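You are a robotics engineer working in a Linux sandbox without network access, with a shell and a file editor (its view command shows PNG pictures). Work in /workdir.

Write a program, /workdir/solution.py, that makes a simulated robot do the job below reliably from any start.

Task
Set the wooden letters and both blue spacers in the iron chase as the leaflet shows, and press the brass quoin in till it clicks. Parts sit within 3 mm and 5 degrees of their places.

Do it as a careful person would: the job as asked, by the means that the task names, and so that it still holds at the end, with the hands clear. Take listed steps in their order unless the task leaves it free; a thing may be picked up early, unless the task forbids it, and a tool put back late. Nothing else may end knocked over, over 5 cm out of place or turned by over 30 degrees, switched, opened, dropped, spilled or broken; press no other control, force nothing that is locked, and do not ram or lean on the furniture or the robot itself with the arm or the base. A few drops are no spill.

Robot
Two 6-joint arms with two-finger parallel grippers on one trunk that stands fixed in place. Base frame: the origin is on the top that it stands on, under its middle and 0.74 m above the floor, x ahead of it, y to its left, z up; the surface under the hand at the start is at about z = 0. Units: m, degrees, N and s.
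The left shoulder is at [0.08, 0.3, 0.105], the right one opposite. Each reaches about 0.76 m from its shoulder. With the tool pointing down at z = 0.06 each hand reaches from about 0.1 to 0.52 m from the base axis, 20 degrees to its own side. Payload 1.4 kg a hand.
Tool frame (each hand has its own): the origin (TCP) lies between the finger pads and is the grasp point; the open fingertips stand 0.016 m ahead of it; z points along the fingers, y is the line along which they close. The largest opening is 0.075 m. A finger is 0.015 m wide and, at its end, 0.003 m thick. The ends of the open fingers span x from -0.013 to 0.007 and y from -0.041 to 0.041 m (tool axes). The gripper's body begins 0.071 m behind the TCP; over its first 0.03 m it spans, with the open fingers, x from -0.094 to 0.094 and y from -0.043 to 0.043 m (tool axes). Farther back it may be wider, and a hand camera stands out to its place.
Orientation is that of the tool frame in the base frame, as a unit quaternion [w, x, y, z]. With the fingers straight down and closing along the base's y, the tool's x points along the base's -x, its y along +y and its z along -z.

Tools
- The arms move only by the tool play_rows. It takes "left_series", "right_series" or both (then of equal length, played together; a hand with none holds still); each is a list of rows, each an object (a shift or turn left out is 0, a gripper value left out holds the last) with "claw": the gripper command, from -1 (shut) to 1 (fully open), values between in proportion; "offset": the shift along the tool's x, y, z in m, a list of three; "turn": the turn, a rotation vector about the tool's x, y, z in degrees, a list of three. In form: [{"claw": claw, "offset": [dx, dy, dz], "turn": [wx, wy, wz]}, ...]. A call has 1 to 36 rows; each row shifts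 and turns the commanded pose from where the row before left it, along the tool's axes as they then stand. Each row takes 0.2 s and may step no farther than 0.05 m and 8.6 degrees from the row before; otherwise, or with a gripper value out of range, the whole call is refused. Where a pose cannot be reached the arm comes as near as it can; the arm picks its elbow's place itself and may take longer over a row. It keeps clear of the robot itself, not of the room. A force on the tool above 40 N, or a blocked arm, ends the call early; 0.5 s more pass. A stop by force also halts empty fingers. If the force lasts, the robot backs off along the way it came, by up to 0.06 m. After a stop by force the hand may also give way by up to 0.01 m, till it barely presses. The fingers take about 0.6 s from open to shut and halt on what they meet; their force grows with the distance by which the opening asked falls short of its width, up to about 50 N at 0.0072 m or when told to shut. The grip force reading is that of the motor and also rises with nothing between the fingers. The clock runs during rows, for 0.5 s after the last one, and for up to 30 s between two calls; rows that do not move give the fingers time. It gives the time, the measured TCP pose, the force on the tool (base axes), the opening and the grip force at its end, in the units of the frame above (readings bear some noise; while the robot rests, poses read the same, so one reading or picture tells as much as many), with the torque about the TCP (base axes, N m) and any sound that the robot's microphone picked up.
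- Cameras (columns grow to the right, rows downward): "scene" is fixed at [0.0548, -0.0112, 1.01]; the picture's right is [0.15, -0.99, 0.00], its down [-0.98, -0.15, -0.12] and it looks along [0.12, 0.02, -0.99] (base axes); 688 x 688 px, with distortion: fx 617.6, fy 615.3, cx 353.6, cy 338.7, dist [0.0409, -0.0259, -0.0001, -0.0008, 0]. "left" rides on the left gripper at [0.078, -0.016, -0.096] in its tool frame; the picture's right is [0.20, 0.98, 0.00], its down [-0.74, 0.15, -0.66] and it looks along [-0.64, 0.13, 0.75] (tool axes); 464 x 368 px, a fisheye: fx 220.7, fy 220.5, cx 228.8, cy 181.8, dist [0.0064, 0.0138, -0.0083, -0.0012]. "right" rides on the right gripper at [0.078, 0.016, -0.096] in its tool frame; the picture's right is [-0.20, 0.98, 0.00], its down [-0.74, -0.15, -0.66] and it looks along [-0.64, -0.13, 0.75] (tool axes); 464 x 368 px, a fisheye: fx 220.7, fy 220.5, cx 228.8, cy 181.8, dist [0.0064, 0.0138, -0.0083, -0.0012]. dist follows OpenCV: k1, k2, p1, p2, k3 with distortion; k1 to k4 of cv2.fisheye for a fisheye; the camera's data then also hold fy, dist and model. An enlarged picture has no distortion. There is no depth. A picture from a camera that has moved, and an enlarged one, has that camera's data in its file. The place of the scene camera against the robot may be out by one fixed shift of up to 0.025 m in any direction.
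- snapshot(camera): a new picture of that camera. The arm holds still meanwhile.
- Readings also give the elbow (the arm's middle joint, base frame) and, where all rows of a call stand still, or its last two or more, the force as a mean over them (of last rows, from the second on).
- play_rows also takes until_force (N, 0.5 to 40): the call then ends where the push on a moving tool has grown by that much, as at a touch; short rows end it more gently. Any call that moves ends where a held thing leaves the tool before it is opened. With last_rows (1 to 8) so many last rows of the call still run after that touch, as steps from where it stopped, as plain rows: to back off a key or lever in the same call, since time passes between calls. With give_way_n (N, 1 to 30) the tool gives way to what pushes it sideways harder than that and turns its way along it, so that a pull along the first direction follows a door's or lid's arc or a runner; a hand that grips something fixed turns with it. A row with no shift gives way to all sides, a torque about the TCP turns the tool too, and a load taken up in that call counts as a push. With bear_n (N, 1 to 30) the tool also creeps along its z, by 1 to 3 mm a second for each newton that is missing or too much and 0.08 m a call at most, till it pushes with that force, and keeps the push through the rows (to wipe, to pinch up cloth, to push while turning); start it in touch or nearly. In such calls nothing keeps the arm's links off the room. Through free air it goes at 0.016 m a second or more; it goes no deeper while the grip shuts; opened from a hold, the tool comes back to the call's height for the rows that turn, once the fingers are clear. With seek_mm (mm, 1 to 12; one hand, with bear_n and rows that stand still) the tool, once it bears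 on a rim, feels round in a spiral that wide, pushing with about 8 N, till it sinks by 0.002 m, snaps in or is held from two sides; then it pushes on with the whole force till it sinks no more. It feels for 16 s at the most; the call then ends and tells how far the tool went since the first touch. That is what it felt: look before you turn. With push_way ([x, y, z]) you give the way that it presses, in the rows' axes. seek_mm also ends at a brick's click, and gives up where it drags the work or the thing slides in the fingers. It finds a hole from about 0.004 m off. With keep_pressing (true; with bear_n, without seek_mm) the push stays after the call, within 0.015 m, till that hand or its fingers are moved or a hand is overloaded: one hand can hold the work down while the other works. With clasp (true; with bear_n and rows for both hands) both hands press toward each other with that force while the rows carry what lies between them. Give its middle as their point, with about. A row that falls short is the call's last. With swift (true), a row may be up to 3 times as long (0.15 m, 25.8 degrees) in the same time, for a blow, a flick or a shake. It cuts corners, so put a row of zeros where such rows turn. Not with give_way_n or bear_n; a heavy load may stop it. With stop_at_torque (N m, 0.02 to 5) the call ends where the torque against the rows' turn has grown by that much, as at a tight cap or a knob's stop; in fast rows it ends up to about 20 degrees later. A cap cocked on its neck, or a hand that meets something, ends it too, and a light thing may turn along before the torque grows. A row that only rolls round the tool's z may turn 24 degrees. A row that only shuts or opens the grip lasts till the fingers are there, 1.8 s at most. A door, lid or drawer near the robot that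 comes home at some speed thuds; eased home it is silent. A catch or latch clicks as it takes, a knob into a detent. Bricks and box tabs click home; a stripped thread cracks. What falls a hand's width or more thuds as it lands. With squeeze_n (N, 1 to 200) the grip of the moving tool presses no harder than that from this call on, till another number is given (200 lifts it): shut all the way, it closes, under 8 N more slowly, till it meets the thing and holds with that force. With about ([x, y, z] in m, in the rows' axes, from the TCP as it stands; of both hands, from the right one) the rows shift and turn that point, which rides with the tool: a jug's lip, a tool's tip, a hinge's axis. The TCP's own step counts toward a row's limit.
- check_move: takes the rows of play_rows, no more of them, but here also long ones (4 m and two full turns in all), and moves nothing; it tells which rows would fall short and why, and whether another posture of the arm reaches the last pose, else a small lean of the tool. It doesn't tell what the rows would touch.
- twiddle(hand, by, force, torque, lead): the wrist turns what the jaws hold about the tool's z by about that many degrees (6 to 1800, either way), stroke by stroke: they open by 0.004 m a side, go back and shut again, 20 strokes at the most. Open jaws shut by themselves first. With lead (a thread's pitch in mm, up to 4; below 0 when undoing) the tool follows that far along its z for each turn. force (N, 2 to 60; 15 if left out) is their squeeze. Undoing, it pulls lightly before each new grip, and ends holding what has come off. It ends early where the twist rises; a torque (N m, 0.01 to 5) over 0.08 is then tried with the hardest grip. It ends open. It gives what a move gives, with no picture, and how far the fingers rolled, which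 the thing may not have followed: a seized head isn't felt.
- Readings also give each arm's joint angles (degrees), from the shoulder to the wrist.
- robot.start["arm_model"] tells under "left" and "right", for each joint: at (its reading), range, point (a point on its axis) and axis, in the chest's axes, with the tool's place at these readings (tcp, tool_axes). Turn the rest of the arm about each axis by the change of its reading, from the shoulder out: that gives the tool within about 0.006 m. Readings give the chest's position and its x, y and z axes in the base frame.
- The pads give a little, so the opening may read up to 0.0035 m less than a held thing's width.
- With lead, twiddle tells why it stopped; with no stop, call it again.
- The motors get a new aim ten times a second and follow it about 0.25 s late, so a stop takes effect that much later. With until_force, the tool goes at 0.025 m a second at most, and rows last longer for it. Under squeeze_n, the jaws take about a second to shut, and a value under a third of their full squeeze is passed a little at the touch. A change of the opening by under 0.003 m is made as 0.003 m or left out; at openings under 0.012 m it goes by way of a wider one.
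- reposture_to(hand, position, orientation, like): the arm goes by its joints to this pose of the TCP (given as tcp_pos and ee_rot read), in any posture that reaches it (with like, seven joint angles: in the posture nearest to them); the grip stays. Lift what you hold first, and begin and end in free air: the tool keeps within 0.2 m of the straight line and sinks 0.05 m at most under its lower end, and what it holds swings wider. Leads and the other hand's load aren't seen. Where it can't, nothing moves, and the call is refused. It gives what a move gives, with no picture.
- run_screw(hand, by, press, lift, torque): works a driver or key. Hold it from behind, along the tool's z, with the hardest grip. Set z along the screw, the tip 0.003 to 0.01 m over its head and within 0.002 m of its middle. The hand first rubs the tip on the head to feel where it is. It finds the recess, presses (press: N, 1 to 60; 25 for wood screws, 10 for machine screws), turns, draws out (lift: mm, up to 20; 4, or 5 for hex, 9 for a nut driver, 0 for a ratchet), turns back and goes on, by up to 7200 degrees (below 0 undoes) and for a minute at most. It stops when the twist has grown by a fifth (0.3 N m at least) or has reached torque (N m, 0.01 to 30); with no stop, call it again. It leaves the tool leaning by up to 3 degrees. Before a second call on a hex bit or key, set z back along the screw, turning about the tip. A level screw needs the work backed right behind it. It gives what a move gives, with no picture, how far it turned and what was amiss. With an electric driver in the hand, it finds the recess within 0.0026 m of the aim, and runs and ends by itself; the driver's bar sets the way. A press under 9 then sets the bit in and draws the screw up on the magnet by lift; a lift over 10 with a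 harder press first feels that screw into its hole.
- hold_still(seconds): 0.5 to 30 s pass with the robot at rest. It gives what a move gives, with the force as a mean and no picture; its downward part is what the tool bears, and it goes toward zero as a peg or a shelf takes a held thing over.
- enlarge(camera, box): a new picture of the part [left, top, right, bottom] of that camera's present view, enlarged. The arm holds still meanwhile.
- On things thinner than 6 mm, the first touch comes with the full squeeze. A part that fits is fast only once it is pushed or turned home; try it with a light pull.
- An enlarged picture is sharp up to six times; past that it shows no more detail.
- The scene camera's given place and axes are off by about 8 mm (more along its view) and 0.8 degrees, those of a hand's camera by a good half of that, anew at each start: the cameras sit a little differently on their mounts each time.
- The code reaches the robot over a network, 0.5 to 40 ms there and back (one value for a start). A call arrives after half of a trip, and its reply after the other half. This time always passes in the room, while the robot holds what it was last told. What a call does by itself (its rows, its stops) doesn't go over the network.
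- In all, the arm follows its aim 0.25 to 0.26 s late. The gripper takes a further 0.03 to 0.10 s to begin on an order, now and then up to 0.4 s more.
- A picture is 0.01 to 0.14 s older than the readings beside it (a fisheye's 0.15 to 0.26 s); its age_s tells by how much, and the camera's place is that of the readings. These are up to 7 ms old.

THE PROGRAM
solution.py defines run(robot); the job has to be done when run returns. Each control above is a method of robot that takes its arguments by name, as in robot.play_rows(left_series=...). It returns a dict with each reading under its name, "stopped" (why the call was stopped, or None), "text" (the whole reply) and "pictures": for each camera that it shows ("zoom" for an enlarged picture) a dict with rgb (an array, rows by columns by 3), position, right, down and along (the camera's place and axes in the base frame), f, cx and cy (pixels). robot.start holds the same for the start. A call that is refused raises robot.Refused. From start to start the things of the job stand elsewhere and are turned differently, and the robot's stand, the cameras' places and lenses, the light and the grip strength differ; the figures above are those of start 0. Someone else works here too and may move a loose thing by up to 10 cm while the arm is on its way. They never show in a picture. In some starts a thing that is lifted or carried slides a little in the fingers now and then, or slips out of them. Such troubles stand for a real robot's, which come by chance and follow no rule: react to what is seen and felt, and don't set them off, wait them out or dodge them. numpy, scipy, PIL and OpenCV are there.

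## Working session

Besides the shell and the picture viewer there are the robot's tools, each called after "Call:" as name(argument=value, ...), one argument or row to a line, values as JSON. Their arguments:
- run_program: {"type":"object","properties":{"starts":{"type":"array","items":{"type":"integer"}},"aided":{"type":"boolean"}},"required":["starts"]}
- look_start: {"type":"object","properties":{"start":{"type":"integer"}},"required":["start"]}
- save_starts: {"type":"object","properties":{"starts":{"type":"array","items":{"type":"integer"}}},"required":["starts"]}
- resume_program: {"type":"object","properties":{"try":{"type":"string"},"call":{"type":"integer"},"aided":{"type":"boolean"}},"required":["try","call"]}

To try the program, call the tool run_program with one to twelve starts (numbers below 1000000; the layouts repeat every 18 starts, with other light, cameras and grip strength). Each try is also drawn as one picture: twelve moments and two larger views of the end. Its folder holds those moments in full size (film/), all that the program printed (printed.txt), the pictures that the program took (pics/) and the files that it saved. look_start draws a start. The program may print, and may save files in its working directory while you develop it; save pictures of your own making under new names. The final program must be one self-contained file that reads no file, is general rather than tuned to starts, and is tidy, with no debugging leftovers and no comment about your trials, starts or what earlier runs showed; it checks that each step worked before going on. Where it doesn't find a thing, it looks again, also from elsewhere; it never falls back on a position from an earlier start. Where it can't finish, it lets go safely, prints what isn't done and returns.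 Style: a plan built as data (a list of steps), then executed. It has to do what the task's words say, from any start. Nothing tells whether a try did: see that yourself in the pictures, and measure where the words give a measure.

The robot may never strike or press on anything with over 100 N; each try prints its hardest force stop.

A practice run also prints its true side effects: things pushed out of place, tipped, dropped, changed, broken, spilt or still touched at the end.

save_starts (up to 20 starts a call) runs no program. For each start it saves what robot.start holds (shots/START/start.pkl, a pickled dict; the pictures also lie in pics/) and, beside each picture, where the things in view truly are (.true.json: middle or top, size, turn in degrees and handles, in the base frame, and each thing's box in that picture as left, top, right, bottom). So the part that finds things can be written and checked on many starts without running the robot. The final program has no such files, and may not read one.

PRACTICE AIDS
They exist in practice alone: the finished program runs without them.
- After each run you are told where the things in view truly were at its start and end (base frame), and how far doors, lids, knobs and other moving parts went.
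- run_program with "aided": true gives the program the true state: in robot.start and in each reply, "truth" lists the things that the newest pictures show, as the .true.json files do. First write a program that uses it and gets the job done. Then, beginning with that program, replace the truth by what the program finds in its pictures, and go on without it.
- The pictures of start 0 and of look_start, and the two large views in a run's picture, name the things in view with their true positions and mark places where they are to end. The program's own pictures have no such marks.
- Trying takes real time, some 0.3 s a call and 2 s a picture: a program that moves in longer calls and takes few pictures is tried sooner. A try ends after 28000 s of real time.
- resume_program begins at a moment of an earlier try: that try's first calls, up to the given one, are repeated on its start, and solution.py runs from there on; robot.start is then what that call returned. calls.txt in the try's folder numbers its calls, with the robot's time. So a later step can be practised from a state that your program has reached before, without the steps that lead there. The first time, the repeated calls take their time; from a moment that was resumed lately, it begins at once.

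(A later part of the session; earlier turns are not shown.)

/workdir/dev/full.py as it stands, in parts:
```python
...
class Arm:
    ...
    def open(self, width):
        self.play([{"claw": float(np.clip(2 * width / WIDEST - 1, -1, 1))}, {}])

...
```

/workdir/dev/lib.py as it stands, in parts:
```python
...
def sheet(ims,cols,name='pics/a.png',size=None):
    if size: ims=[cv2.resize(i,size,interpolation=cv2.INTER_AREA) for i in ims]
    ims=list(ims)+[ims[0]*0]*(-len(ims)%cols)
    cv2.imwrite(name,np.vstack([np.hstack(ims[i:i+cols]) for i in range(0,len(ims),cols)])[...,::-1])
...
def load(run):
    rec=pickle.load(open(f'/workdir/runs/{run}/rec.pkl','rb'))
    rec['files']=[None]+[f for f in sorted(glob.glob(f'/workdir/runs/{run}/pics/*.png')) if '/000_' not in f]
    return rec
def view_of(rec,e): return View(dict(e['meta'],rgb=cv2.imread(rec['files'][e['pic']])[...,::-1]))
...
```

```bash
cd /workdir && cat dev/t25.py; cat dev/lib.py | head -60; ls runs/039_start102/pics | sed -n 240,300p | tr '\n' ' '
```

```text
exec(open('/workdir/dev/lib.py').read())
rec=load(sys.argv[1]);ims=[overlay(rec,int(p)) for p in sys.argv[2:]]
sheet(ims,min(3,len(ims)))
import glob,pickle,time,sys
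for f in sorted(glob.glob('/workdir/src/[a-y]_*.py')): exec(compile(open(f).read(),f,'exec'))
Part.middle=property(lambda s:s.corners.mean(0))
np.set_printoptions(precision=2,suppress=True,linewidth=170)
def draw(view,edges,T,match=None,scale=2,im=None):
    if im is None: im=cv2.resize(view.rgb,None,fx=scale,fy=scale,interpolation=cv2.INTER_CUBIC)
    if len(edges)==0: return im
    uv=(view.project(apply(T,edges.at))+0.5)*scale-0.5
    for i,p in enumerate(uv):
        col=(0,255,255) if match is None else (0,255,0) if match[i]>0.5 else (255,0,255)
        if np.abs(p).max()<1e4: cv2.circle(im,(int(p[0]*8),int(p[1]*8)),8,col,-1,cv2.LINE_AA,3)
    return im
def sheet(ims,cols,name='pics/a.png',size=None):
    if size: ims=[cv2.resize(i,size,interpolation=cv2.INTER_AREA) for i in ims]
    ims=list(ims)+[ims[0]*0]*(-len(ims)%cols)
    cv2.imwrite(name,np.vstack([np.hstack(ims[i:i+cols]) for i in range(0,len(ims),cols)])[...,::-1])
def kind_of(name): return 'spacer' if 'spacer' in name else 'quoin' if 'quoin' in name else name[7].upper() if 'letter' in name else None
def rpose(r,h):
    q=r[h+'_ee_rot']; return pose(r[h+'_tcp_pos'],Rotation.from_quat([*q[1:],q[0]]).as_matrix())
def plot(x,y,title='',xr=None,yr=None,c=None,size=(250,200),hl=()):
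    im=np.full((size[1],size[0],3),255,np.uint8);x=np.asarray(x);y=np.asarray(y)
    xr=xr or (x.min(),x.max());yr=yr or (y.min(),y.max())
    P=lambda a,b:(int((a-xr[0])/(xr[1]-xr[0]+1e-9)*(size[0]-1)),int((yr[1]-b)/(yr[1]-yr[0]+1e-9)*(size[1]-1)))
    cv2.line(im,P(0,yr[0]),P(0,yr[1]),(180,)*3);cv2.line(im,P(xr[0],0),P(xr[1],0),(180,)*3)
    for h in hl:cv2.line(im,P(xr[0],h),P(xr[1],h),(255,170,170))
    for i,(a,b) in enumerate(zip(x,y)):
        t=0 if c is None else (c[i]-min(c))/(np.ptp(c)+1e-9);cv2.circle(im,P(a,b),2,(int(255*t),60,int(255*(1-t))),-1)
    cv2.putText(im,title,(3,12),0,0.4,(0,0,0));cv2.rectangle(im,(0,0),size,(0,0,0));return im
def load(run):
    rec=pickle.load(open(f'/workdir/runs/{run}/rec.pkl','rb'))
    rec['files']=[None]+[f for f in sorted(glob.glob(f'/workdir/runs/{run}/pics/*.png')) if '/000_' not in f]
    return rec
def view_of(rec,e): return View(dict(e['meta'],rgb=cv2.imread(rec['files'][e['pic']])[...,::-1]))
def overlay(rec,pic,scale=3,crop=True):
    e=[l for l in rec['looks'] if l['pic']==pic][0];v=view_of(rec,e);cam=e['tool']@e['mount']
    sh=sum((Part(*t).shape for t in e['things']),NOTHING)+gripper_shape(e['opening']).moved(e['tool'])
    if e['held']:sh+=Part(e['held'][0],e['tool']@e['held'][1]).shape
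    im=draw(v,sh.edges[Shot(v,cam).shows(sh)],inv(cam),scale=scale)
    im=im[70*scale:250*scale,130*scale:330*scale].copy() if crop else im
    cv2.putText(im,str(pic),(5,20),0,0.7,(255,255,0),2);return im
class Fake:
    Refused=Exception
    def __init__(s,n): s.start=pickle.load(open(f'/workdir/shots/{n%18}/start.pkl','rb'))
def state(run,n):
    """planner as it stood at call n"""
    rec=load(run);job=Compositor(Fake(int(run.split('start')[1])));b=job.bench
    ov=[z for z in rec['zooms'] if z.get('overview')]
    def setup(z,things):
        b.chase=Part(*things[0]);ps=[Part(*t) for t in things[1:]];b.row=[];b.loose=ps;b.extend_row()
        b.top=TopView(Shot(view_of(rec,z),z['camera']));b.map_clutter()
    setup(ov[1],rec['looks'][0]['things'])
    nxt=[l for l in rec['looks'] if l['n']>n][0]
    setup([z for z in ov if z['n']<=n][-1],nxt['things'])
    for arm in job.arms:
        l=[l for l in rec['looks'] if l['side']==arm.side and l['n']<=n][-1];arm.errors=l['errors0'];arm.mount=l['mount']
    return job
def wrap(a): return (a+np.pi)%(2*np.pi)-np.pi
345_left.png 347_left.json 347_left.png 349_left.json 349_left.png 352_left.json 352_left.png 356_left.json 356_left.png 358_left.json 358_left.png 360_left.json 360_left.png 362_left.json 362_left.png 364_left.json 364_left.png 366_left.json 366_left.png 368_left.json 368_left.png 370_left.json 370_left.png 372_left.json 372_left.png 374_left.json 374_left.png 376_left.json 376_left.png 379_left.json 379_left.png 381_left.json 381_left.png 383_left.json 383_left.png 385_left.json 385_left.png 387_left.json 387_left.png 389_left.json 389_left.png 391_left.json 391_left.png 393_left.json 393_left.png 395_left.json 395_left.png 397_left.json 397_left.png 399_left.json 399_left.png 402_left.json 402_left.png 409_scene.json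 409_scene.png 410_zoom.json 410_zoom.png 411_zoom.json 411_zoom.png 412_zoom.json 412_zoom.png 
```

```bash
cd /workdir && python3 dev/t25.py 039_start102 121 123 124 126 132 133 135 136 138
```

```text
(no output)
```

View /workdir/pics/a.png

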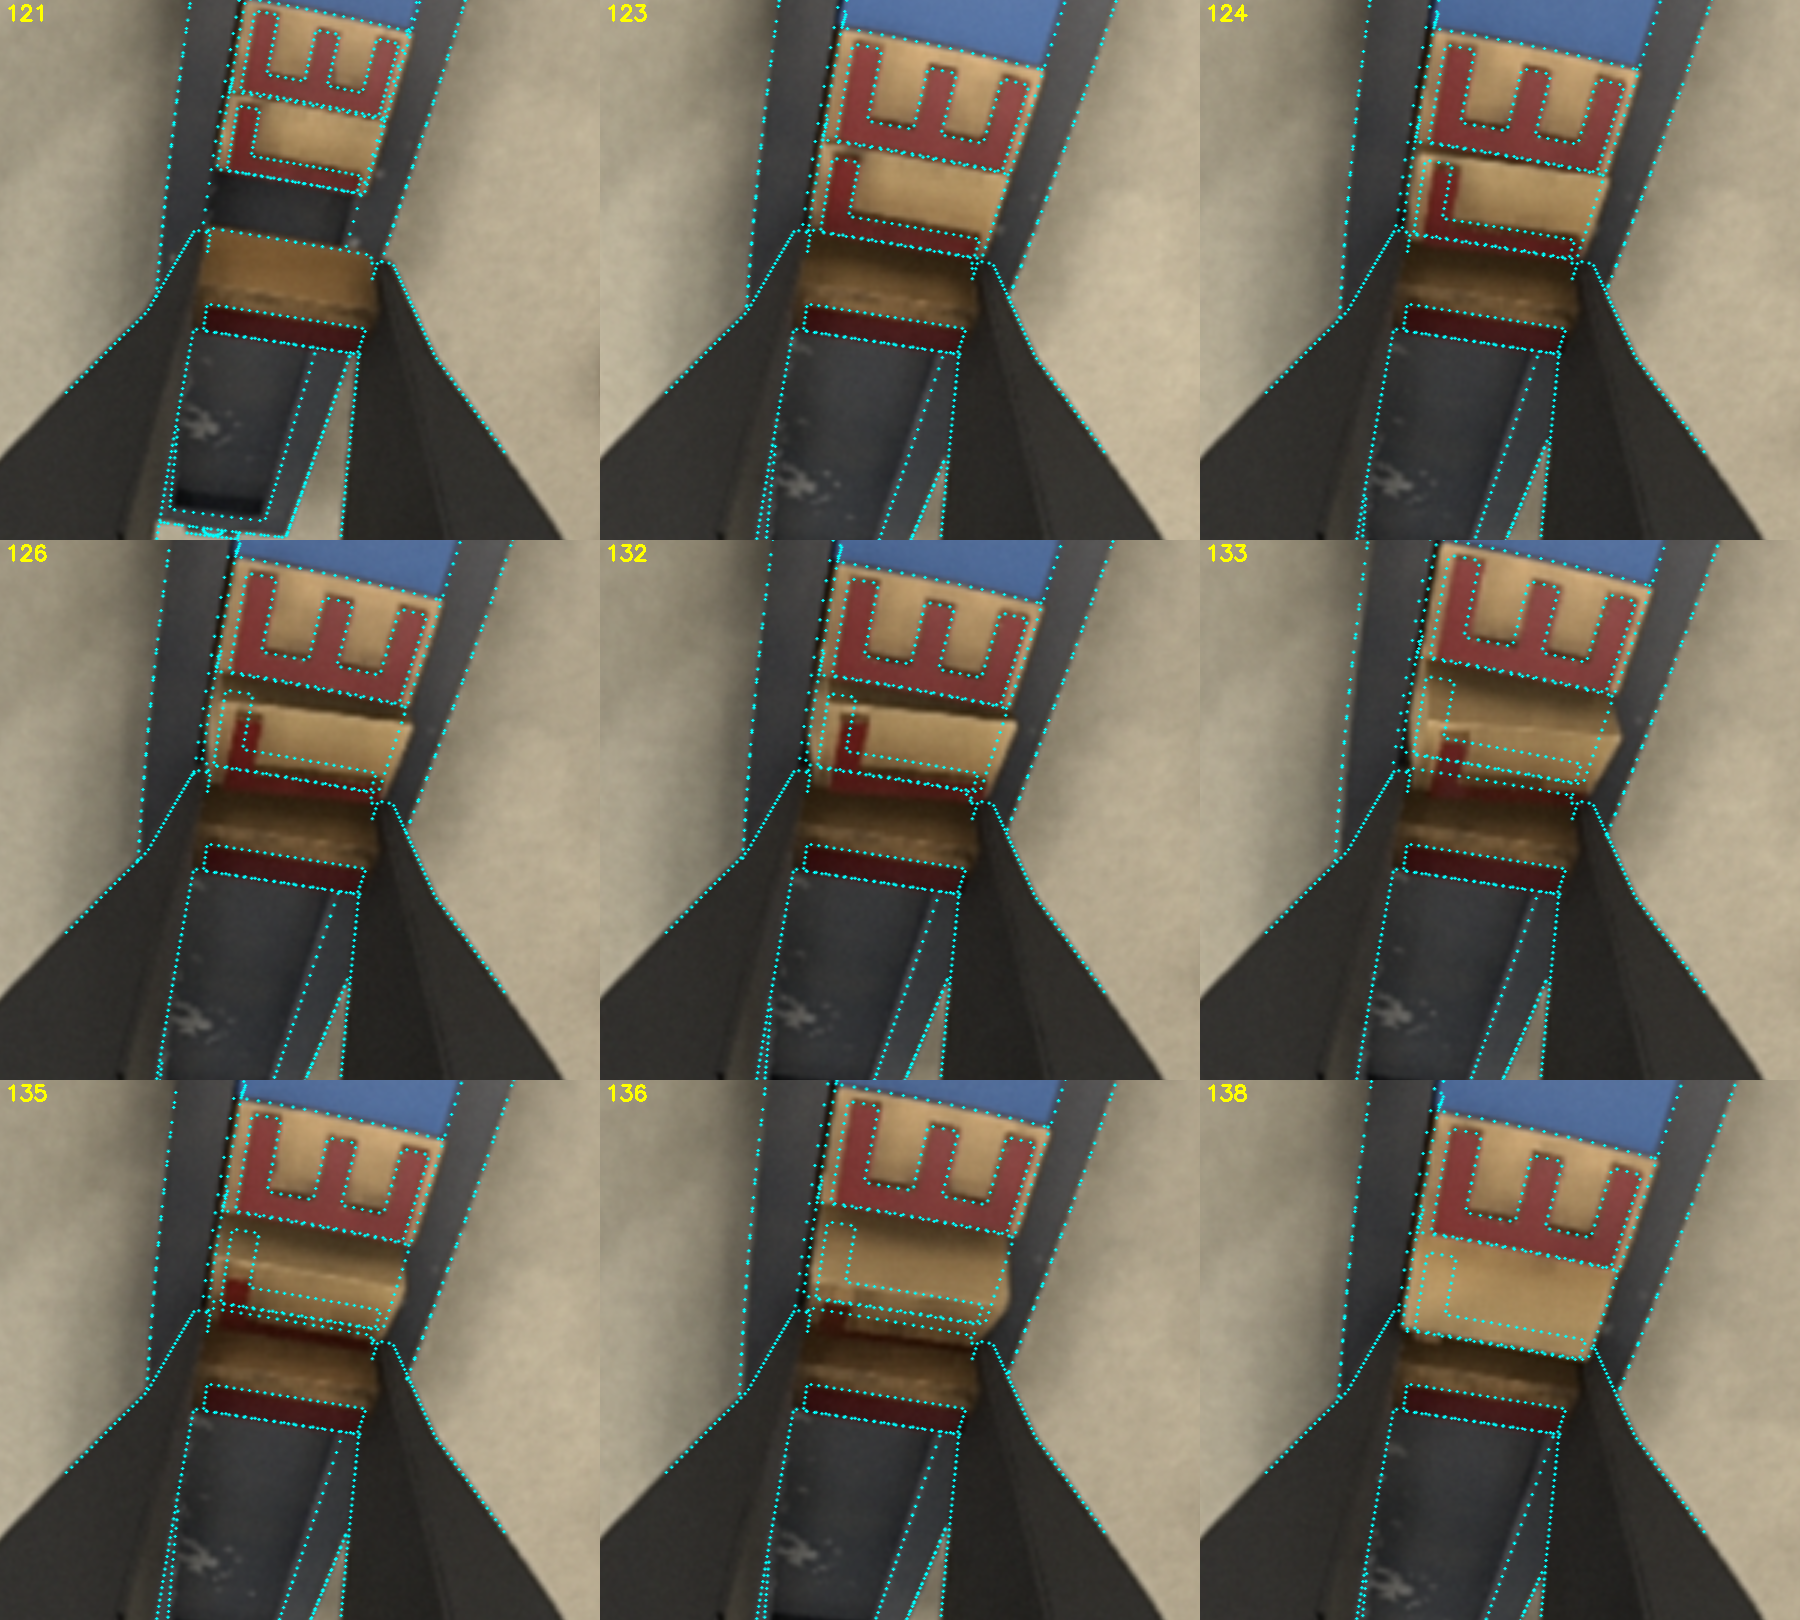

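```bash
cd /workdir && cat src/b_shapes.py && cat src/c_vision.py
```

```text
# ------------------------------------------------------------------ what the things look like

LIGHT, RED, WARM = range(3)                  # the colour cues that edges are sought in
LENGTH, BODY, RELIEF = 36 * MM, 20 * MM, 2.8 * MM
CHASE_HALF = np.array([120.9, 30.3]) * MM    # outside, half length and half width
WELL_HALF = np.array([108.9, 18.3]) * MM     # inside
FLOOR, RIM = 6 * MM, 15.4 * MM               # heights over the table
TIP = 16 * MM                                # fingertips ahead of the TCP

ROW = ["spacer", "E", "L", "I", "G", "A", "R", "F", "spacer", "quoin"]     # as the leaflet shows it

# Outlines of the mirrored letters in mm, x and y in turn; a second list is a hole.
GLYPHS = {
    "E": [[-8.3, 15.4, -8.3, 10.5, 4.4, 10.5, 4.4, 2.7, -7.4, 2.7, -7.4, -2.3, 4.4, -2.3,
           4.4, -10.5, -9.1, -10.5, -9.1, -15.4, 9.1, -15.4, 9.1, 15.4]],
    "L": [[8.1, 15.4, 3.5, 15.4, 3.5, -10.5, -8.1, -10.5, -8.1, -15.4, 8.1, -15.4]],
    "I": [[-3.4, 15.4, -3.4, -15.4, 3.4, -15.4, 3.4, 15.4]],
    "G": [[-2.3, 15.4, -5.0, 14.8, -8.2, 13.0, -10.1, 10.7, -11.3, 7.8, -6.9, 6.1, -4.7, 9.2,
           -2.2, 10.4, 1.0, 10.5, 3.9, 9.1, 5.9, 6.3, 6.7, 3.5, 6.9, -1.9, 6.1, -5.7, 4.4, -8.6,
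           2.0, -10.2, -1.6, -10.6, -4.3, -10.0, -7.2, -8.1, -7.2, -3.8, -1.5, -3.8, -1.5, 0.7,
           -11.9, 0.7, -11.9, -10.2, -10.1, -12.1, -6.3, -14.3, -2.8, -15.3, 1.3, -15.4,
           3.8, -14.9, 7.4, -12.9, 9.8, -9.8, 10.9, -7.3, 11.7, -3.4, 11.9, 0.3, 11.3, 6.1,
           9.1, 10.9, 7.0, 13.1, 4.4, 14.6, 1.0, 15.4]],
    "A": [[-3.1, 15.4, -12.8, -15.4, -7.5, -15.4, -5.1, -7.6, 5.1, -7.6, 7.5, -15.4,
           12.8, -15.4, 3.1, 15.4], [0.0, 10.2, 3.7, -2.6, -3.7, -2.6]],
    "R": [[-5.7, 14.5, -8.7, 11.8, -9.7, 9.1, -10.0, 6.2, -9.6, 3.1, -7.4, -0.9, -4.8, -2.6,
           -11.0, -15.4, -5.5, -15.4, -0.1, -3.7, 5.9, -3.7, 5.9, -15.4, 10.7, -15.4, 10.7, 15.4,
           -2.8, 15.4], [-4.2, 9.1, -1.4, 10.5, 5.8, 10.5, 5.8, 1.3, -1.5, 1.3, -3.4, 2.0,
                         -4.7, 3.7, -5.0, 6.5]],
    "F": [[-7.4, 15.4, -7.4, 10.5, 3.1, 10.5, 3.1, 0.9, -7.1, 0.9, -7.1, -4.1, 3.1, -4.1,
           3.1, -15.4, 7.4, -15.4, 7.4, 15.4]],
}
WIDTHS = {"spacer": 22.0 * MM, "quoin": 20.0 * MM, "E": 21.7 * MM, "L": 19.7 * MM, "I": 11.8 * MM,
          "G": 27.2 * MM, "A": 29.4 * MM, "R": 25.2 * MM, "F": 18.3 * MM}
PLACES = [sum(WIDTHS[k] for k in ROW[:i]) + WIDTHS[kind] / 2 - WELL_HALF[0] for i, kind in enumerate(ROW)]


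class Edges:
    """Points on edges. Each row: place, step along the edge, the normals of its two faces,
    the way out of the shape, a cue and that cue's contrast (inside less outside)."""

    def __init__(self, rows):
        self.rows = np.asarray(rows, float).reshape(-1, 17)
        self.at, self.step, self.face_a, self.face_b, self.out = np.split(self.rows[:, :15], 5, 1)
        self.cue, self.contrast = self.rows[:, 15].astype(int), self.rows[:, 16]
        self.painted = (self.face_a == self.face_b).all(1)

    def __len__(self):
        return len(self.rows)

    def __getitem__(self, which):
        return Edges(self.rows[which])

    def moved(self, T):
        rows = self.rows.copy()
        rows[:, :15] = (rows[:, :15].reshape(-1, 3) @ T[:3, :3].T).reshape(-1, 15)
        rows[:, :3] += T[:3, 3]
        return Edges(rows)


def joined(edge_sets):
    return Edges(np.vstack([np.empty((0, 17))] + [e.rows for e in edge_sets]))


def line_edges(a, b, face_a, face_b, out, look, pitch):
    count = max(1, round(norm(b - a) / pitch))
    step = (b - a) / count
    return Edges([np.r_[a + (i + 0.5) * step, step, face_a, face_b, out, look] for i in range(count)])


def solid_moved(solid, T, grown=0.0):
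    """A convex solid is a list of planes: outward normal, then distance."""
    normals = solid[:, :3] @ T[:3, :3].T
    return np.c_[normals, solid[:, 3] + normals @ T[:3, 3] + grown]


@dataclass
class Shape:
    edges: Edges
    solids: list

    def moved(self, T, grown=0.0):
        return Shape(self.edges.moved(T), [solid_moved(solid, T, grown) for solid in self.solids])

    def __add__(self, other):
        return Shape(joined([self.edges, other.edges]), self.solids + other.solids)


NOTHING = Shape(joined([]), [])


def frustum(foot, head, look=(LIGHT, -0.5), pitch=2 * MM):
    """The body between two level rectangles, each given as (x from, x to, y from, y to, z)."""
    corners = np.array([[[r[i], r[2 + j], r[4]] for i, j in np.ndindex(2, 2)] for r in (foot, head)])
    corners = corners.reshape(2, 2, 2, 3)
    planes, sets = np.zeros((3, 2, 4)), []
    for axis, side in np.ndindex(3, 2):
        a, b, c, d = corners.take(side, axis).reshape(4, 3)
        normal = np.cross(d - a, c - b)
        normal *= np.sign(normal @ (a - corners.mean((0, 1, 2)))) / norm(normal)
        planes[axis, side] = *normal, normal @ a
    for (i, j), (side_i, side_j) in product([(0, 1), (0, 2), (1, 2)], np.ndindex(2, 2)):
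        face_a, face_b = planes[i, side_i, :3], planes[j, side_j, :3]
        sets.append(line_edges(*corners.take(side_j, j).take(side_i, i), face_a, face_b,
                               face_a + face_b, look, pitch))
    return Shape(joined(sets), [planes.reshape(6, 4)])


def box(low, high, *how):
    span = low[0], high[0], low[1], high[1]
    return frustum((*span, low[2]), (*span, high[2]), *how)


def column(x, y, radius, height):
    """An upright cylinder, as a solid."""
    return np.vstack([np.c_[CIRCLE, np.zeros(len(CIRCLE)), CIRCLE @ (x, y) + radius], (*UP, height)])


def paint(outline, z, look, pitch=1.5 * MM):
    """A level outline that runs anticlockwise round the paint."""
    corners = np.c_[outline, np.full(len(outline), z)]
    return Shape(joined(line_edges(a, b, UP, UP, np.cross(b - a, UP) / norm(b - a), look, pitch)
                        for a, b in zip(corners, np.roll(corners, -1, 0))), [])


def rectangle(half_x, half_y):
    return np.array([[-1, -1], [1, -1], [1, 1], [-1, 1]]) * [half_x, half_y]


def part_shape(kind):
    """A part's frame stands in the middle of its foot; y points to the top of the letter."""
    half = np.array([WIDTHS[kind], LENGTH]) / 2 - 0.2 * MM     # the edges are rounded
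    look = {"spacer": (WARM, -0.5), "quoin": (WARM, 0.4)}.get(kind, (WARM, 0.2))
    shape = box((*-half, 0), (*half, BODY), look)
    if kind == "quoin":
        shape += paint(rectangle(0.8 * MM, 16 * MM), BODY, (LIGHT, -0.4))
    for outline in GLYPHS.get(kind, []):
        shape += paint(np.reshape(outline, (-1, 2)) * MM, BODY + RELIEF, (RED, 0.3))
    return shape


def chase_shape():
    """The chase's frame stands in its middle; x runs from the first spacer to the quoin.
    The edges of its foot are left out, as they are lost in its shadow."""
    (a, b), (c, d), iron = CHASE_HALF, WELL_HALF, (LIGHT, -0.4)
    half = box((a - 5 * MM, -12 * MM, 0), (a + 22 * MM, 12 * MM, 5.2 * MM), iron)
    half += paint(CIRCLE * 4.4 * MM + [a + 12 * MM, 0], 8.2 * MM, (LIGHT, 0.4))     # the head of its bolt
    half.solids += box((-a, d, 0), (a, b, RIM)).solids + box((c, -b, 0), (a, b, RIM)).solids
    shape = (half + half.moved(flat(0, 0, np.pi))
             + Shape(box((-a, -b, 0), (a, b, RIM), iron, 3 * MM).edges, box((-a, -b, 0), (a, b, FLOOR)).solids)
             + paint(rectangle(a, b), RIM, (WARM, -0.12), 6 * MM)
             + paint(rectangle(c + 1.2 * MM, d + 1.2 * MM), RIM, (LIGHT, -0.15), 4 * MM))
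    return Shape(shape.edges[shape.edges.at[:, 2] > 5 * MM], shape.solids)


# Cuts through one finger of the shut gripper, in the tool frame: x from, x to, y from, y to, z.
FINGER_CUTS = np.array([[-4.7, 7.0, -0.3, 2.8, 16.0], [-29.9, 6.9, 1.0, 7.5, -10.6],
                        [-47.1, 7.4, 2.0, 16.1, -32.0], [-70.0, 8.0, 2.0, 32.0, -71.0]]) * MM


def finger_shape(side):
    cuts = FINGER_CUTS * [1, 1, side, side, 1]
    shape = sum((frustum(a, b, pitch=1.3 * MM) for a, b in zip(cuts, cuts[1:])), NOTHING)
    edges = shape.edges
    lengthwise = (edges.step[:, 2] != 0) & (edges.at[:, 2] > cuts[2, 4])
    return Shape(edges[lengthwise | (edges.at[:, 2] > TIP - 0.1 * MM)], shape.solids)


SHAPES = {kind: part_shape(kind) for kind in WIDTHS} | {"chase": chase_shape()}
FINGERS = {side: finger_shape(side) for side in (1, -1)}
ONE_WAY = set(GLYPHS) - {"I"}                # these don't look the same after half a turn
HOUSING = box((-0.094, -0.06, -0.17), (0.012, 0.06, -0.066))


def gripper_shape(opening):
    """The fingers, and the housing as a thing that hides others."""
    return sum((finger.moved(pose((0, side * opening / 2, 0))) for side, finger in FINGERS.items()),
               Shape(NOTHING.edges, HOUSING.solids))


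def finger_points():
    cuts = [[np.interp(-z, -FINGER_CUTS[:, 4], column) for column in FINGER_CUTS.T]
            for z in TIP - np.r_[0:40:3, 55, 70] * MM]
    return np.array([(x, y, z) for x0, x1, y0, y1, z in cuts for y in (y0, y1)
                     for x in np.linspace(x0, x1, 2 + int((x1 - x0) / (4 * MM)))])


FINGER_POINTS = finger_points()
BODY_CUTS = [(-0.094, -0.05, 0.05, -0.048), (-0.094, 0.01, 0.05, -0.071),   # x from, x to, half width, z
             (0.01, 0.094, 0.03, -0.092), (0.01, 0.103, 0.035, -0.108), (-0.115, 0.112, 0.04, -0.125),
             (-0.115, 0.04, 0.04, -0.17), (-0.05, 0.05, 0.05, -0.27)]
BODY_POINTS = np.array([(x, y, z) for x0, x1, half, z in BODY_CUTS
                        for x in np.linspace(x0, x1, 7) for y in np.linspace(-half, half, 7)])


def gripper_points(opening):
    """Points all over the gripper, to check what it would touch."""
    finger = FINGER_POINTS + (0, opening / 2, 0)
    return np.vstack([finger, finger * (1, -1, 1), BODY_POINTS])


@dataclass(eq=False)
class Part:
    kind: str
    pose: np.ndarray
    match: float = 1.0      # how well its edges and its paint fitted the pictures it was last seen in
    paint: float = 0.0

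    @property
    def shape(self):
        return SHAPES[self.kind].moved(self.pose)

    @property
    def size(self):
        return np.array([WIDTHS[self.kind], LENGTH, BODY])

    @property
    def centre(self):
        return apply(self.pose, (0, 0, BODY / 2))

    @property
    def corners(self):
        top = BODY + RELIEF * (self.kind in GLYPHS)
        return apply(self.pose, [(*xy, z) for xy in rectangle(*self.size[:2] / 2) for z in (0, top)])

    @property
    def upright(self):
        return self.pose[2, 2] > 0.99

    def turned(self, turn):
        """The part turned about its centre by a rotation vector along its own axes."""
        centre = pose((0, 0, BODY / 2))
        return Part(self.kind, self.pose @ centre @ pose(turn=turn) @ inv(centre))

    def squared(self, axis):
        """The part turned by as little as sets two of its faces square to the axis."""
        nearest = max(self.pose[:3, :3].T, key=lambda own: abs(own @ axis))
        turn = Rotation.align_vectors([axis * np.sign(nearest @ axis)], [nearest])[0].as_rotvec()
        return self.turned(turn @ self.pose[:3, :3])

    def set_on(self, x, y, z=0.0):
        """The part with its centre over a place and its lowest corner at that height."""
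        shift = np.r_[(x, y) - self.centre[:2], z - self.corners[:, 2].min()]
        return Part(self.kind, pose(shift) @ self.pose)


@cache
def rests(kind):
    """The ways a part can lie: upright, on a side, on an end, on the other side and end, and face down."""
    turns = np.array([(0, 0, 0), (0, 90, 0), (90, 0, 0), (0, -90, 0), (-90, 0, 0), (180, 0, 0)]) * DEG
    return [Part(kind, np.eye(4)).turned(turn).set_on(0, 0) for turn in turns]

# ------------------------------------------------------------------ fitting shapes to pictures

BLEED = 0.6     # a colour spreads into a darker neighbour by so many pixels for each e-fold of brightness


def sample(image, uv):
    """The image's values at pixel positions of any shape (..., 2)."""
    points = uv.reshape(-1, 2).astype(np.float32)
    padded = np.zeros((-(-len(points) // 1024) * 1024, 2), np.float32)
    padded[:len(points)] = points
    values = cv2.remap(image, padded.reshape(-1, 1024, 2), None, cv2.INTER_LINEAR,
                       borderMode=cv2.BORDER_REPLICATE)
    return values.reshape(len(padded), -1)[:len(points)].reshape(*uv.shape[:-1], -1)


class View:
    """One picture, with its lens and its colour cues."""

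    def __init__(self, picture):
        self.picture = picture
        self.rgb = np.ascontiguousarray(picture["rgb"])
        self.size = np.array(self.rgb.shape[1::-1])
        self.f = np.array([picture["f"], picture.get("fy", picture["f"])])
        self.centre = np.array([picture["cx"], picture["cy"]])
        axes = np.column_stack([picture[axis] for axis in ("right", "down", "along")])
        self.given = pose(picture["position"], Rotation.from_matrix(axes).as_matrix())
        soft = cv2.GaussianBlur(self.rgb.astype(np.float32), (0, 0), 0.7) + 12
        r, g, b = np.log(soft).transpose(2, 0, 1)
        grey = soft.mean(2)
        self.cues = np.dstack([grey / cv2.GaussianBlur(grey, (0, 0), 12), r - 1.6 * g + 0.6 * b, r - b])
        self.slopes = {}

    def project(self, points):
        """Pixels of points in the camera's frame."""
        xy, z = points[:, :2], np.maximum(points[:, 2:], 1e-4)
        model, k = self.picture.get("model"), self.picture.get("dist")
        if model == "fisheye":
            r = np.maximum(norm(xy, axis=1, keepdims=True), 1e-9)
            angle = np.arctan2(r, z)
            xy = xy / r * angle * np.polyval([*k[::-1], 1], angle ** 2)
        elif model:
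            r2 = np.minimum(np.square(xy / z).sum(1, keepdims=True), 1)
            xy = xy / z * np.polyval([k[4], k[1], k[0], 1], r2)
        else:
            xy = xy / z
        return xy * self.f + self.centre

    def covers(self, points, margin=4):
        uv = self.project(points)
        return (((uv > margin) & (uv < self.size - 1 - margin)).all(1)
                & (points[:, 2] > 0.52 * norm(points, axis=1)))

    def slope(self, blur):
        """Steps in each cue across columns and rows, as seen under a blur."""
        if blur not in self.slopes:
            soft = cv2.GaussianBlur(self.cues, (0, 0), blur)
            self.slopes[blur] = [np.dstack(np.gradient(soft[..., cue])[::-1]) * np.float32(2.5 * blur + 1)
                                 for cue in range(3)]
        return self.slopes[blur]


def hidden(points, eye, solids):
    """Which of the points have one of the solids between them and the eye."""
    blocked = np.zeros(len(points), bool)
    for solid in solids:
        rate = (points - eye) @ solid[:, :3].T
        t = (solid[:, 3] - solid[:, :3] @ eye) / np.where(np.abs(rate) < 1e-12, 1e-12, rate)
        enter = np.where(rate < 0, t, 0).max(1)
        blocked |= enter < np.where(rate < 0, 1, t).min(1, initial=1)
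    return blocked


@dataclass
class Shot:
    """A picture, the pose of its camera, and the solids that may hide things from it."""
    view: View
    camera: np.ndarray
    solids: tuple = ()

    def behind(self, things):
        return replace(self, solids=(*self.solids, *(solid for thing in things for solid in thing.shape.solids)))

    def pixels(self, points):
        return self.view.project(apply(inv(self.camera), points))

    def shows(self, shape):
        """Which of the shape's edge points are paint or silhouette that the camera can see."""
        edges, eye = shape.edges, self.camera[:3, 3]
        ray = eye - edges.at
        ray /= norm(ray, axis=1, keepdims=True)
        a, b = (edges.face_a * ray).sum(1), (edges.face_b * ray).sum(1)
        seen = np.where(edges.painted, a > 0.25, a * b < 0) & self.view.covers(apply(inv(self.camera), edges.at))
        beside = edges.at[seen] + edges.out[seen] * 0.7 * MM + ray[seen] * MM
        seen[seen] = ~hidden(beside, eye, [*shape.solids, *self.solids])
        return seen


@dataclass
class Sight:
    """Edges that a picture should show. place(x) takes them into its camera's frame."""
    view: View
    edges: Edges
    place: callable

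    def linearised(self, x):
        """Pixels of the edge points, their outward normals, weights and change with each number."""
        view, edges, T = self.view, self.edges, self.place(x)
        uv = view.project(apply(T, edges.at))
        along = view.project(apply(T, edges.at + edges.step)) - uv
        length = np.maximum(norm(along, axis=1), 1e-6)
        normal = along[:, ::-1] * [1, -1] / length[:, None]
        outward = view.project(apply(T, edges.at + edges.out * 1e-4)) - uv
        normal *= np.sign((normal * outward).sum(1))[:, None]
        change = np.stack([(view.project(apply(self.place(x + d), edges.at)) - uv) / 1e-5
                           for d in np.eye(len(x)) * 1e-5], 2)
        return uv, normal, np.minimum(length / 3, 1), change

    def doubt(self, x, cov):
        """By how many pixels the edges may be off."""
        _, normal, _, change = self.linearised(x)
        across = np.einsum("nu,nuk->nk", normal, change)
        return np.sqrt(np.einsum("nk,kl,nl->n", across, cov, across).mean())

    def scores(self, x, steps, blur):
        """How well the edges lie on those of the blurred picture after each of many steps from x."""
        edges, (uv, normal, weight, change) = self.edges, self.linearised(x)
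        slope, score = self.view.slope(int(np.clip(2 ** round(np.log2(blur)), 1, 8))), np.zeros(len(steps))
        for cue in np.unique(edges.cue):
            k = edges.cue == cue
            found = sample(slope[cue], uv[k] + np.moveaxis(change[k] @ steps.T, 2, 0))
            score += np.clip(-(found * normal[k]).sum(2) / edges.contrast[k], -0.2, 1) @ weight[k]
        return score / weight.sum()

    def measure(self, x, reach):
        """For each edge point: how many pixels off the picture has its edge, how clear that is,
        the point's weight, and how it moves across its edge with each number."""
        edges, (uv, normal, weight, change) = self.edges, self.linearised(x)
        each, offsets = np.arange(len(edges)), np.arange(-2 * reach - 2, 2 * reach + 2.5) / 2
        profiles = sample(self.view.cues, uv[:, None] + normal[:, None] * offsets[:, None])
        profile, light = profiles[each, :, edges.cue], profiles[..., LIGHT]
        step = (profile[:, :-4] - profile[:, 4:]) * 1.5 / edges.contrast[:, None]
        offsets = offsets[2:-2]
        peak = (step[:, 1:-1] >= step[:, :-2]) & (step[:, 1:-1] > step[:, 2:])
        appeal = peak * np.clip(step[:, 1:-1], 0, 2) * np.exp(-(offsets[1:-1] / reach) ** 2)
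        k = appeal.argmax(1) + 1
        before, top, after = step[each, k - 1], step[each, k], step[each, k + 1]
        found = offsets[k] + np.clip(0.25 * (after - before) / np.maximum(2 * top - before - after, 1e-6), -1, 1)
        found -= BLEED * np.log(light[each, k - 1] / light[each, k + 5]) * (edges.cue != LIGHT)
        strength = np.clip((top - 0.25) / 0.5, 0, 1) * (appeal.max(1) > 0)
        return found, strength, weight, np.einsum("nu,nuk->nk", normal, change)


@dataclass
class Fit:
    x: np.ndarray
    cov: np.ndarray
    match: float = 0.0      # the share of the edges that lie on edges of the pictures
    paint: float = 0.0      # above 0 where paint shows as it should, below 0 where it is missing


def search(sights, cov, count=1500):
    """Finds the edges from far off: ever tighter random guesses on ever sharper pictures."""
    rng = np.random.default_rng(0)
    sights = [replace(sight, edges=sight.edges[rng.permutation(len(sight.edges))[:220]]) for sight in sights]
    x, scatter, information = np.zeros(len(cov)), cov * 1.5, np.linalg.inv(cov)
    for _ in range(9):
        doubts = [sight.doubt(x, scatter) for sight in sights]
        if max(doubts) < 1.2:
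            break
        steps = rng.multivariate_normal(x * 0, scatter, count, check_valid="ignore")
        steps[0] = 0
        guesses = x + steps
        score = np.mean([sight.scores(x, steps, doubt / 3) for sight, doubt in zip(sights, doubts)], 0)
        score -= 0.004 * np.einsum("gk,kl,gl->g", guesses, information, guesses)
        best = guesses[np.argsort(-score)[:count // 50]]
        x = best[0]
        scatter = (best - x).T @ (best - x) / len(best) * 0.7 + 0.03 * scatter
    return x


def refine(sights, cov, x):
    """Draws the edges onto the nearest ones in the pictures, paying no heed to stray points."""
    prior = np.linalg.inv(cov)
    for reach in 6, 4, 3, 2, 1.5, 1.5:
        found, strength, weight, across = map(np.concatenate, zip(*(sight.measure(x, reach) for sight in sights)))
        dx = x * 0
        for _ in range(4):
            weighted = across.T * (weight * strength / (1 + ((found - across @ dx) / (0.5 * reach)) ** 2) ** 2)
            information = weighted @ across + prior
            dx = np.linalg.solve(information, weighted @ found - prior @ x)
        x = x + dx
    match = strength * (np.abs(found - across @ dx) < 1)
    painted = weight * np.concatenate([sight.edges.painted for sight in sights])
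    return Fit(x, np.linalg.inv(information), match @ weight / weight.sum(),
               (match - 0.5) @ painted / (painted.sum() + 3))


def fit(sights_at, cov):
    """Fits numbers x, whose prior is (0, cov), to pictures. sights_at(x) tells what these should show."""
    result = Fit(np.zeros(len(cov)), cov)
    for rough in True, False:
        sights = [sight for sight in sights_at(result.x) if len(sight.edges) >= 8]
        if not sights:
            return Fit(result.x * 0, cov)
        result = refine(sights, cov, search(sights, cov) if rough else result.x)
    return result


def fit_part(part, sigmas, *shots):
    """The part with its shift and turn fitted, along the axes it is given in."""
    shape, centre = SHAPES[part.kind], pose(part.centre)
    free = np.diag(sigmas)[:, np.nonzero(sigmas)[0]]

    def placed(camera, x):
        return inv(camera) @ centre @ nudge(free @ x) @ inv(centre) @ part.pose

    def sights_at(x):
        moved = shape.moved(placed(np.eye(4), x))
        return [Sight(shot.view, shape.edges[shot.shows(moved)], partial(placed, shot.camera)) for shot in shots]

    result = fit(sights_at, np.eye(free.shape[1]))
    return Part(part.kind, placed(np.eye(4), result.x), result.match, result.paint)


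def sweep(shot, part, radius):
    """Tries a part at every yaw near its place. Gives it as it fits best."""
    shape, centre, best = SHAPES[part.kind], pose(part.centre), (-1.0, part)
    shifts = np.mgrid[-radius:radius + 1e-6:1.5 * MM, -radius:radius + 1e-6:1.5 * MM].reshape(2, -1).T
    blur = shot.view.f[0] * MM / norm(shot.camera[:3, 3] - part.centre)
    for yaw in np.arange(0, 360 if part.kind in ONE_WAY and part.upright else 180, 7.5) * DEG:
        T = centre @ flat(0, 0, yaw) @ inv(centre) @ part.pose
        edges = shape.edges[shot.shows(shape.moved(T))]
        if len(edges) > 20:
            sight = Sight(shot.view, edges, lambda x: inv(shot.camera) @ pose((*x, 0)) @ T)
            score = sight.scores(np.zeros(2), shifts, blur)
            if score.max() > best[0]:
                best = score.max(), Part(part.kind, pose((*shifts[score.argmax()], 0)) @ T)
    return best[1]
```

```bash
cd /workdir && python3 - <<'E'
exec(open('dev/lib.py').read())
ims=[]
for run in ('039_start83','039_start110','039_start79','035_start52'):
    rec=load(run);ov=[z for z in rec['zooms'] if z.get('overview')]
    ims.append(view_of(rec,ov[3]).rgb)
sheet(ims,2)
E
```

```text
(no output)
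```

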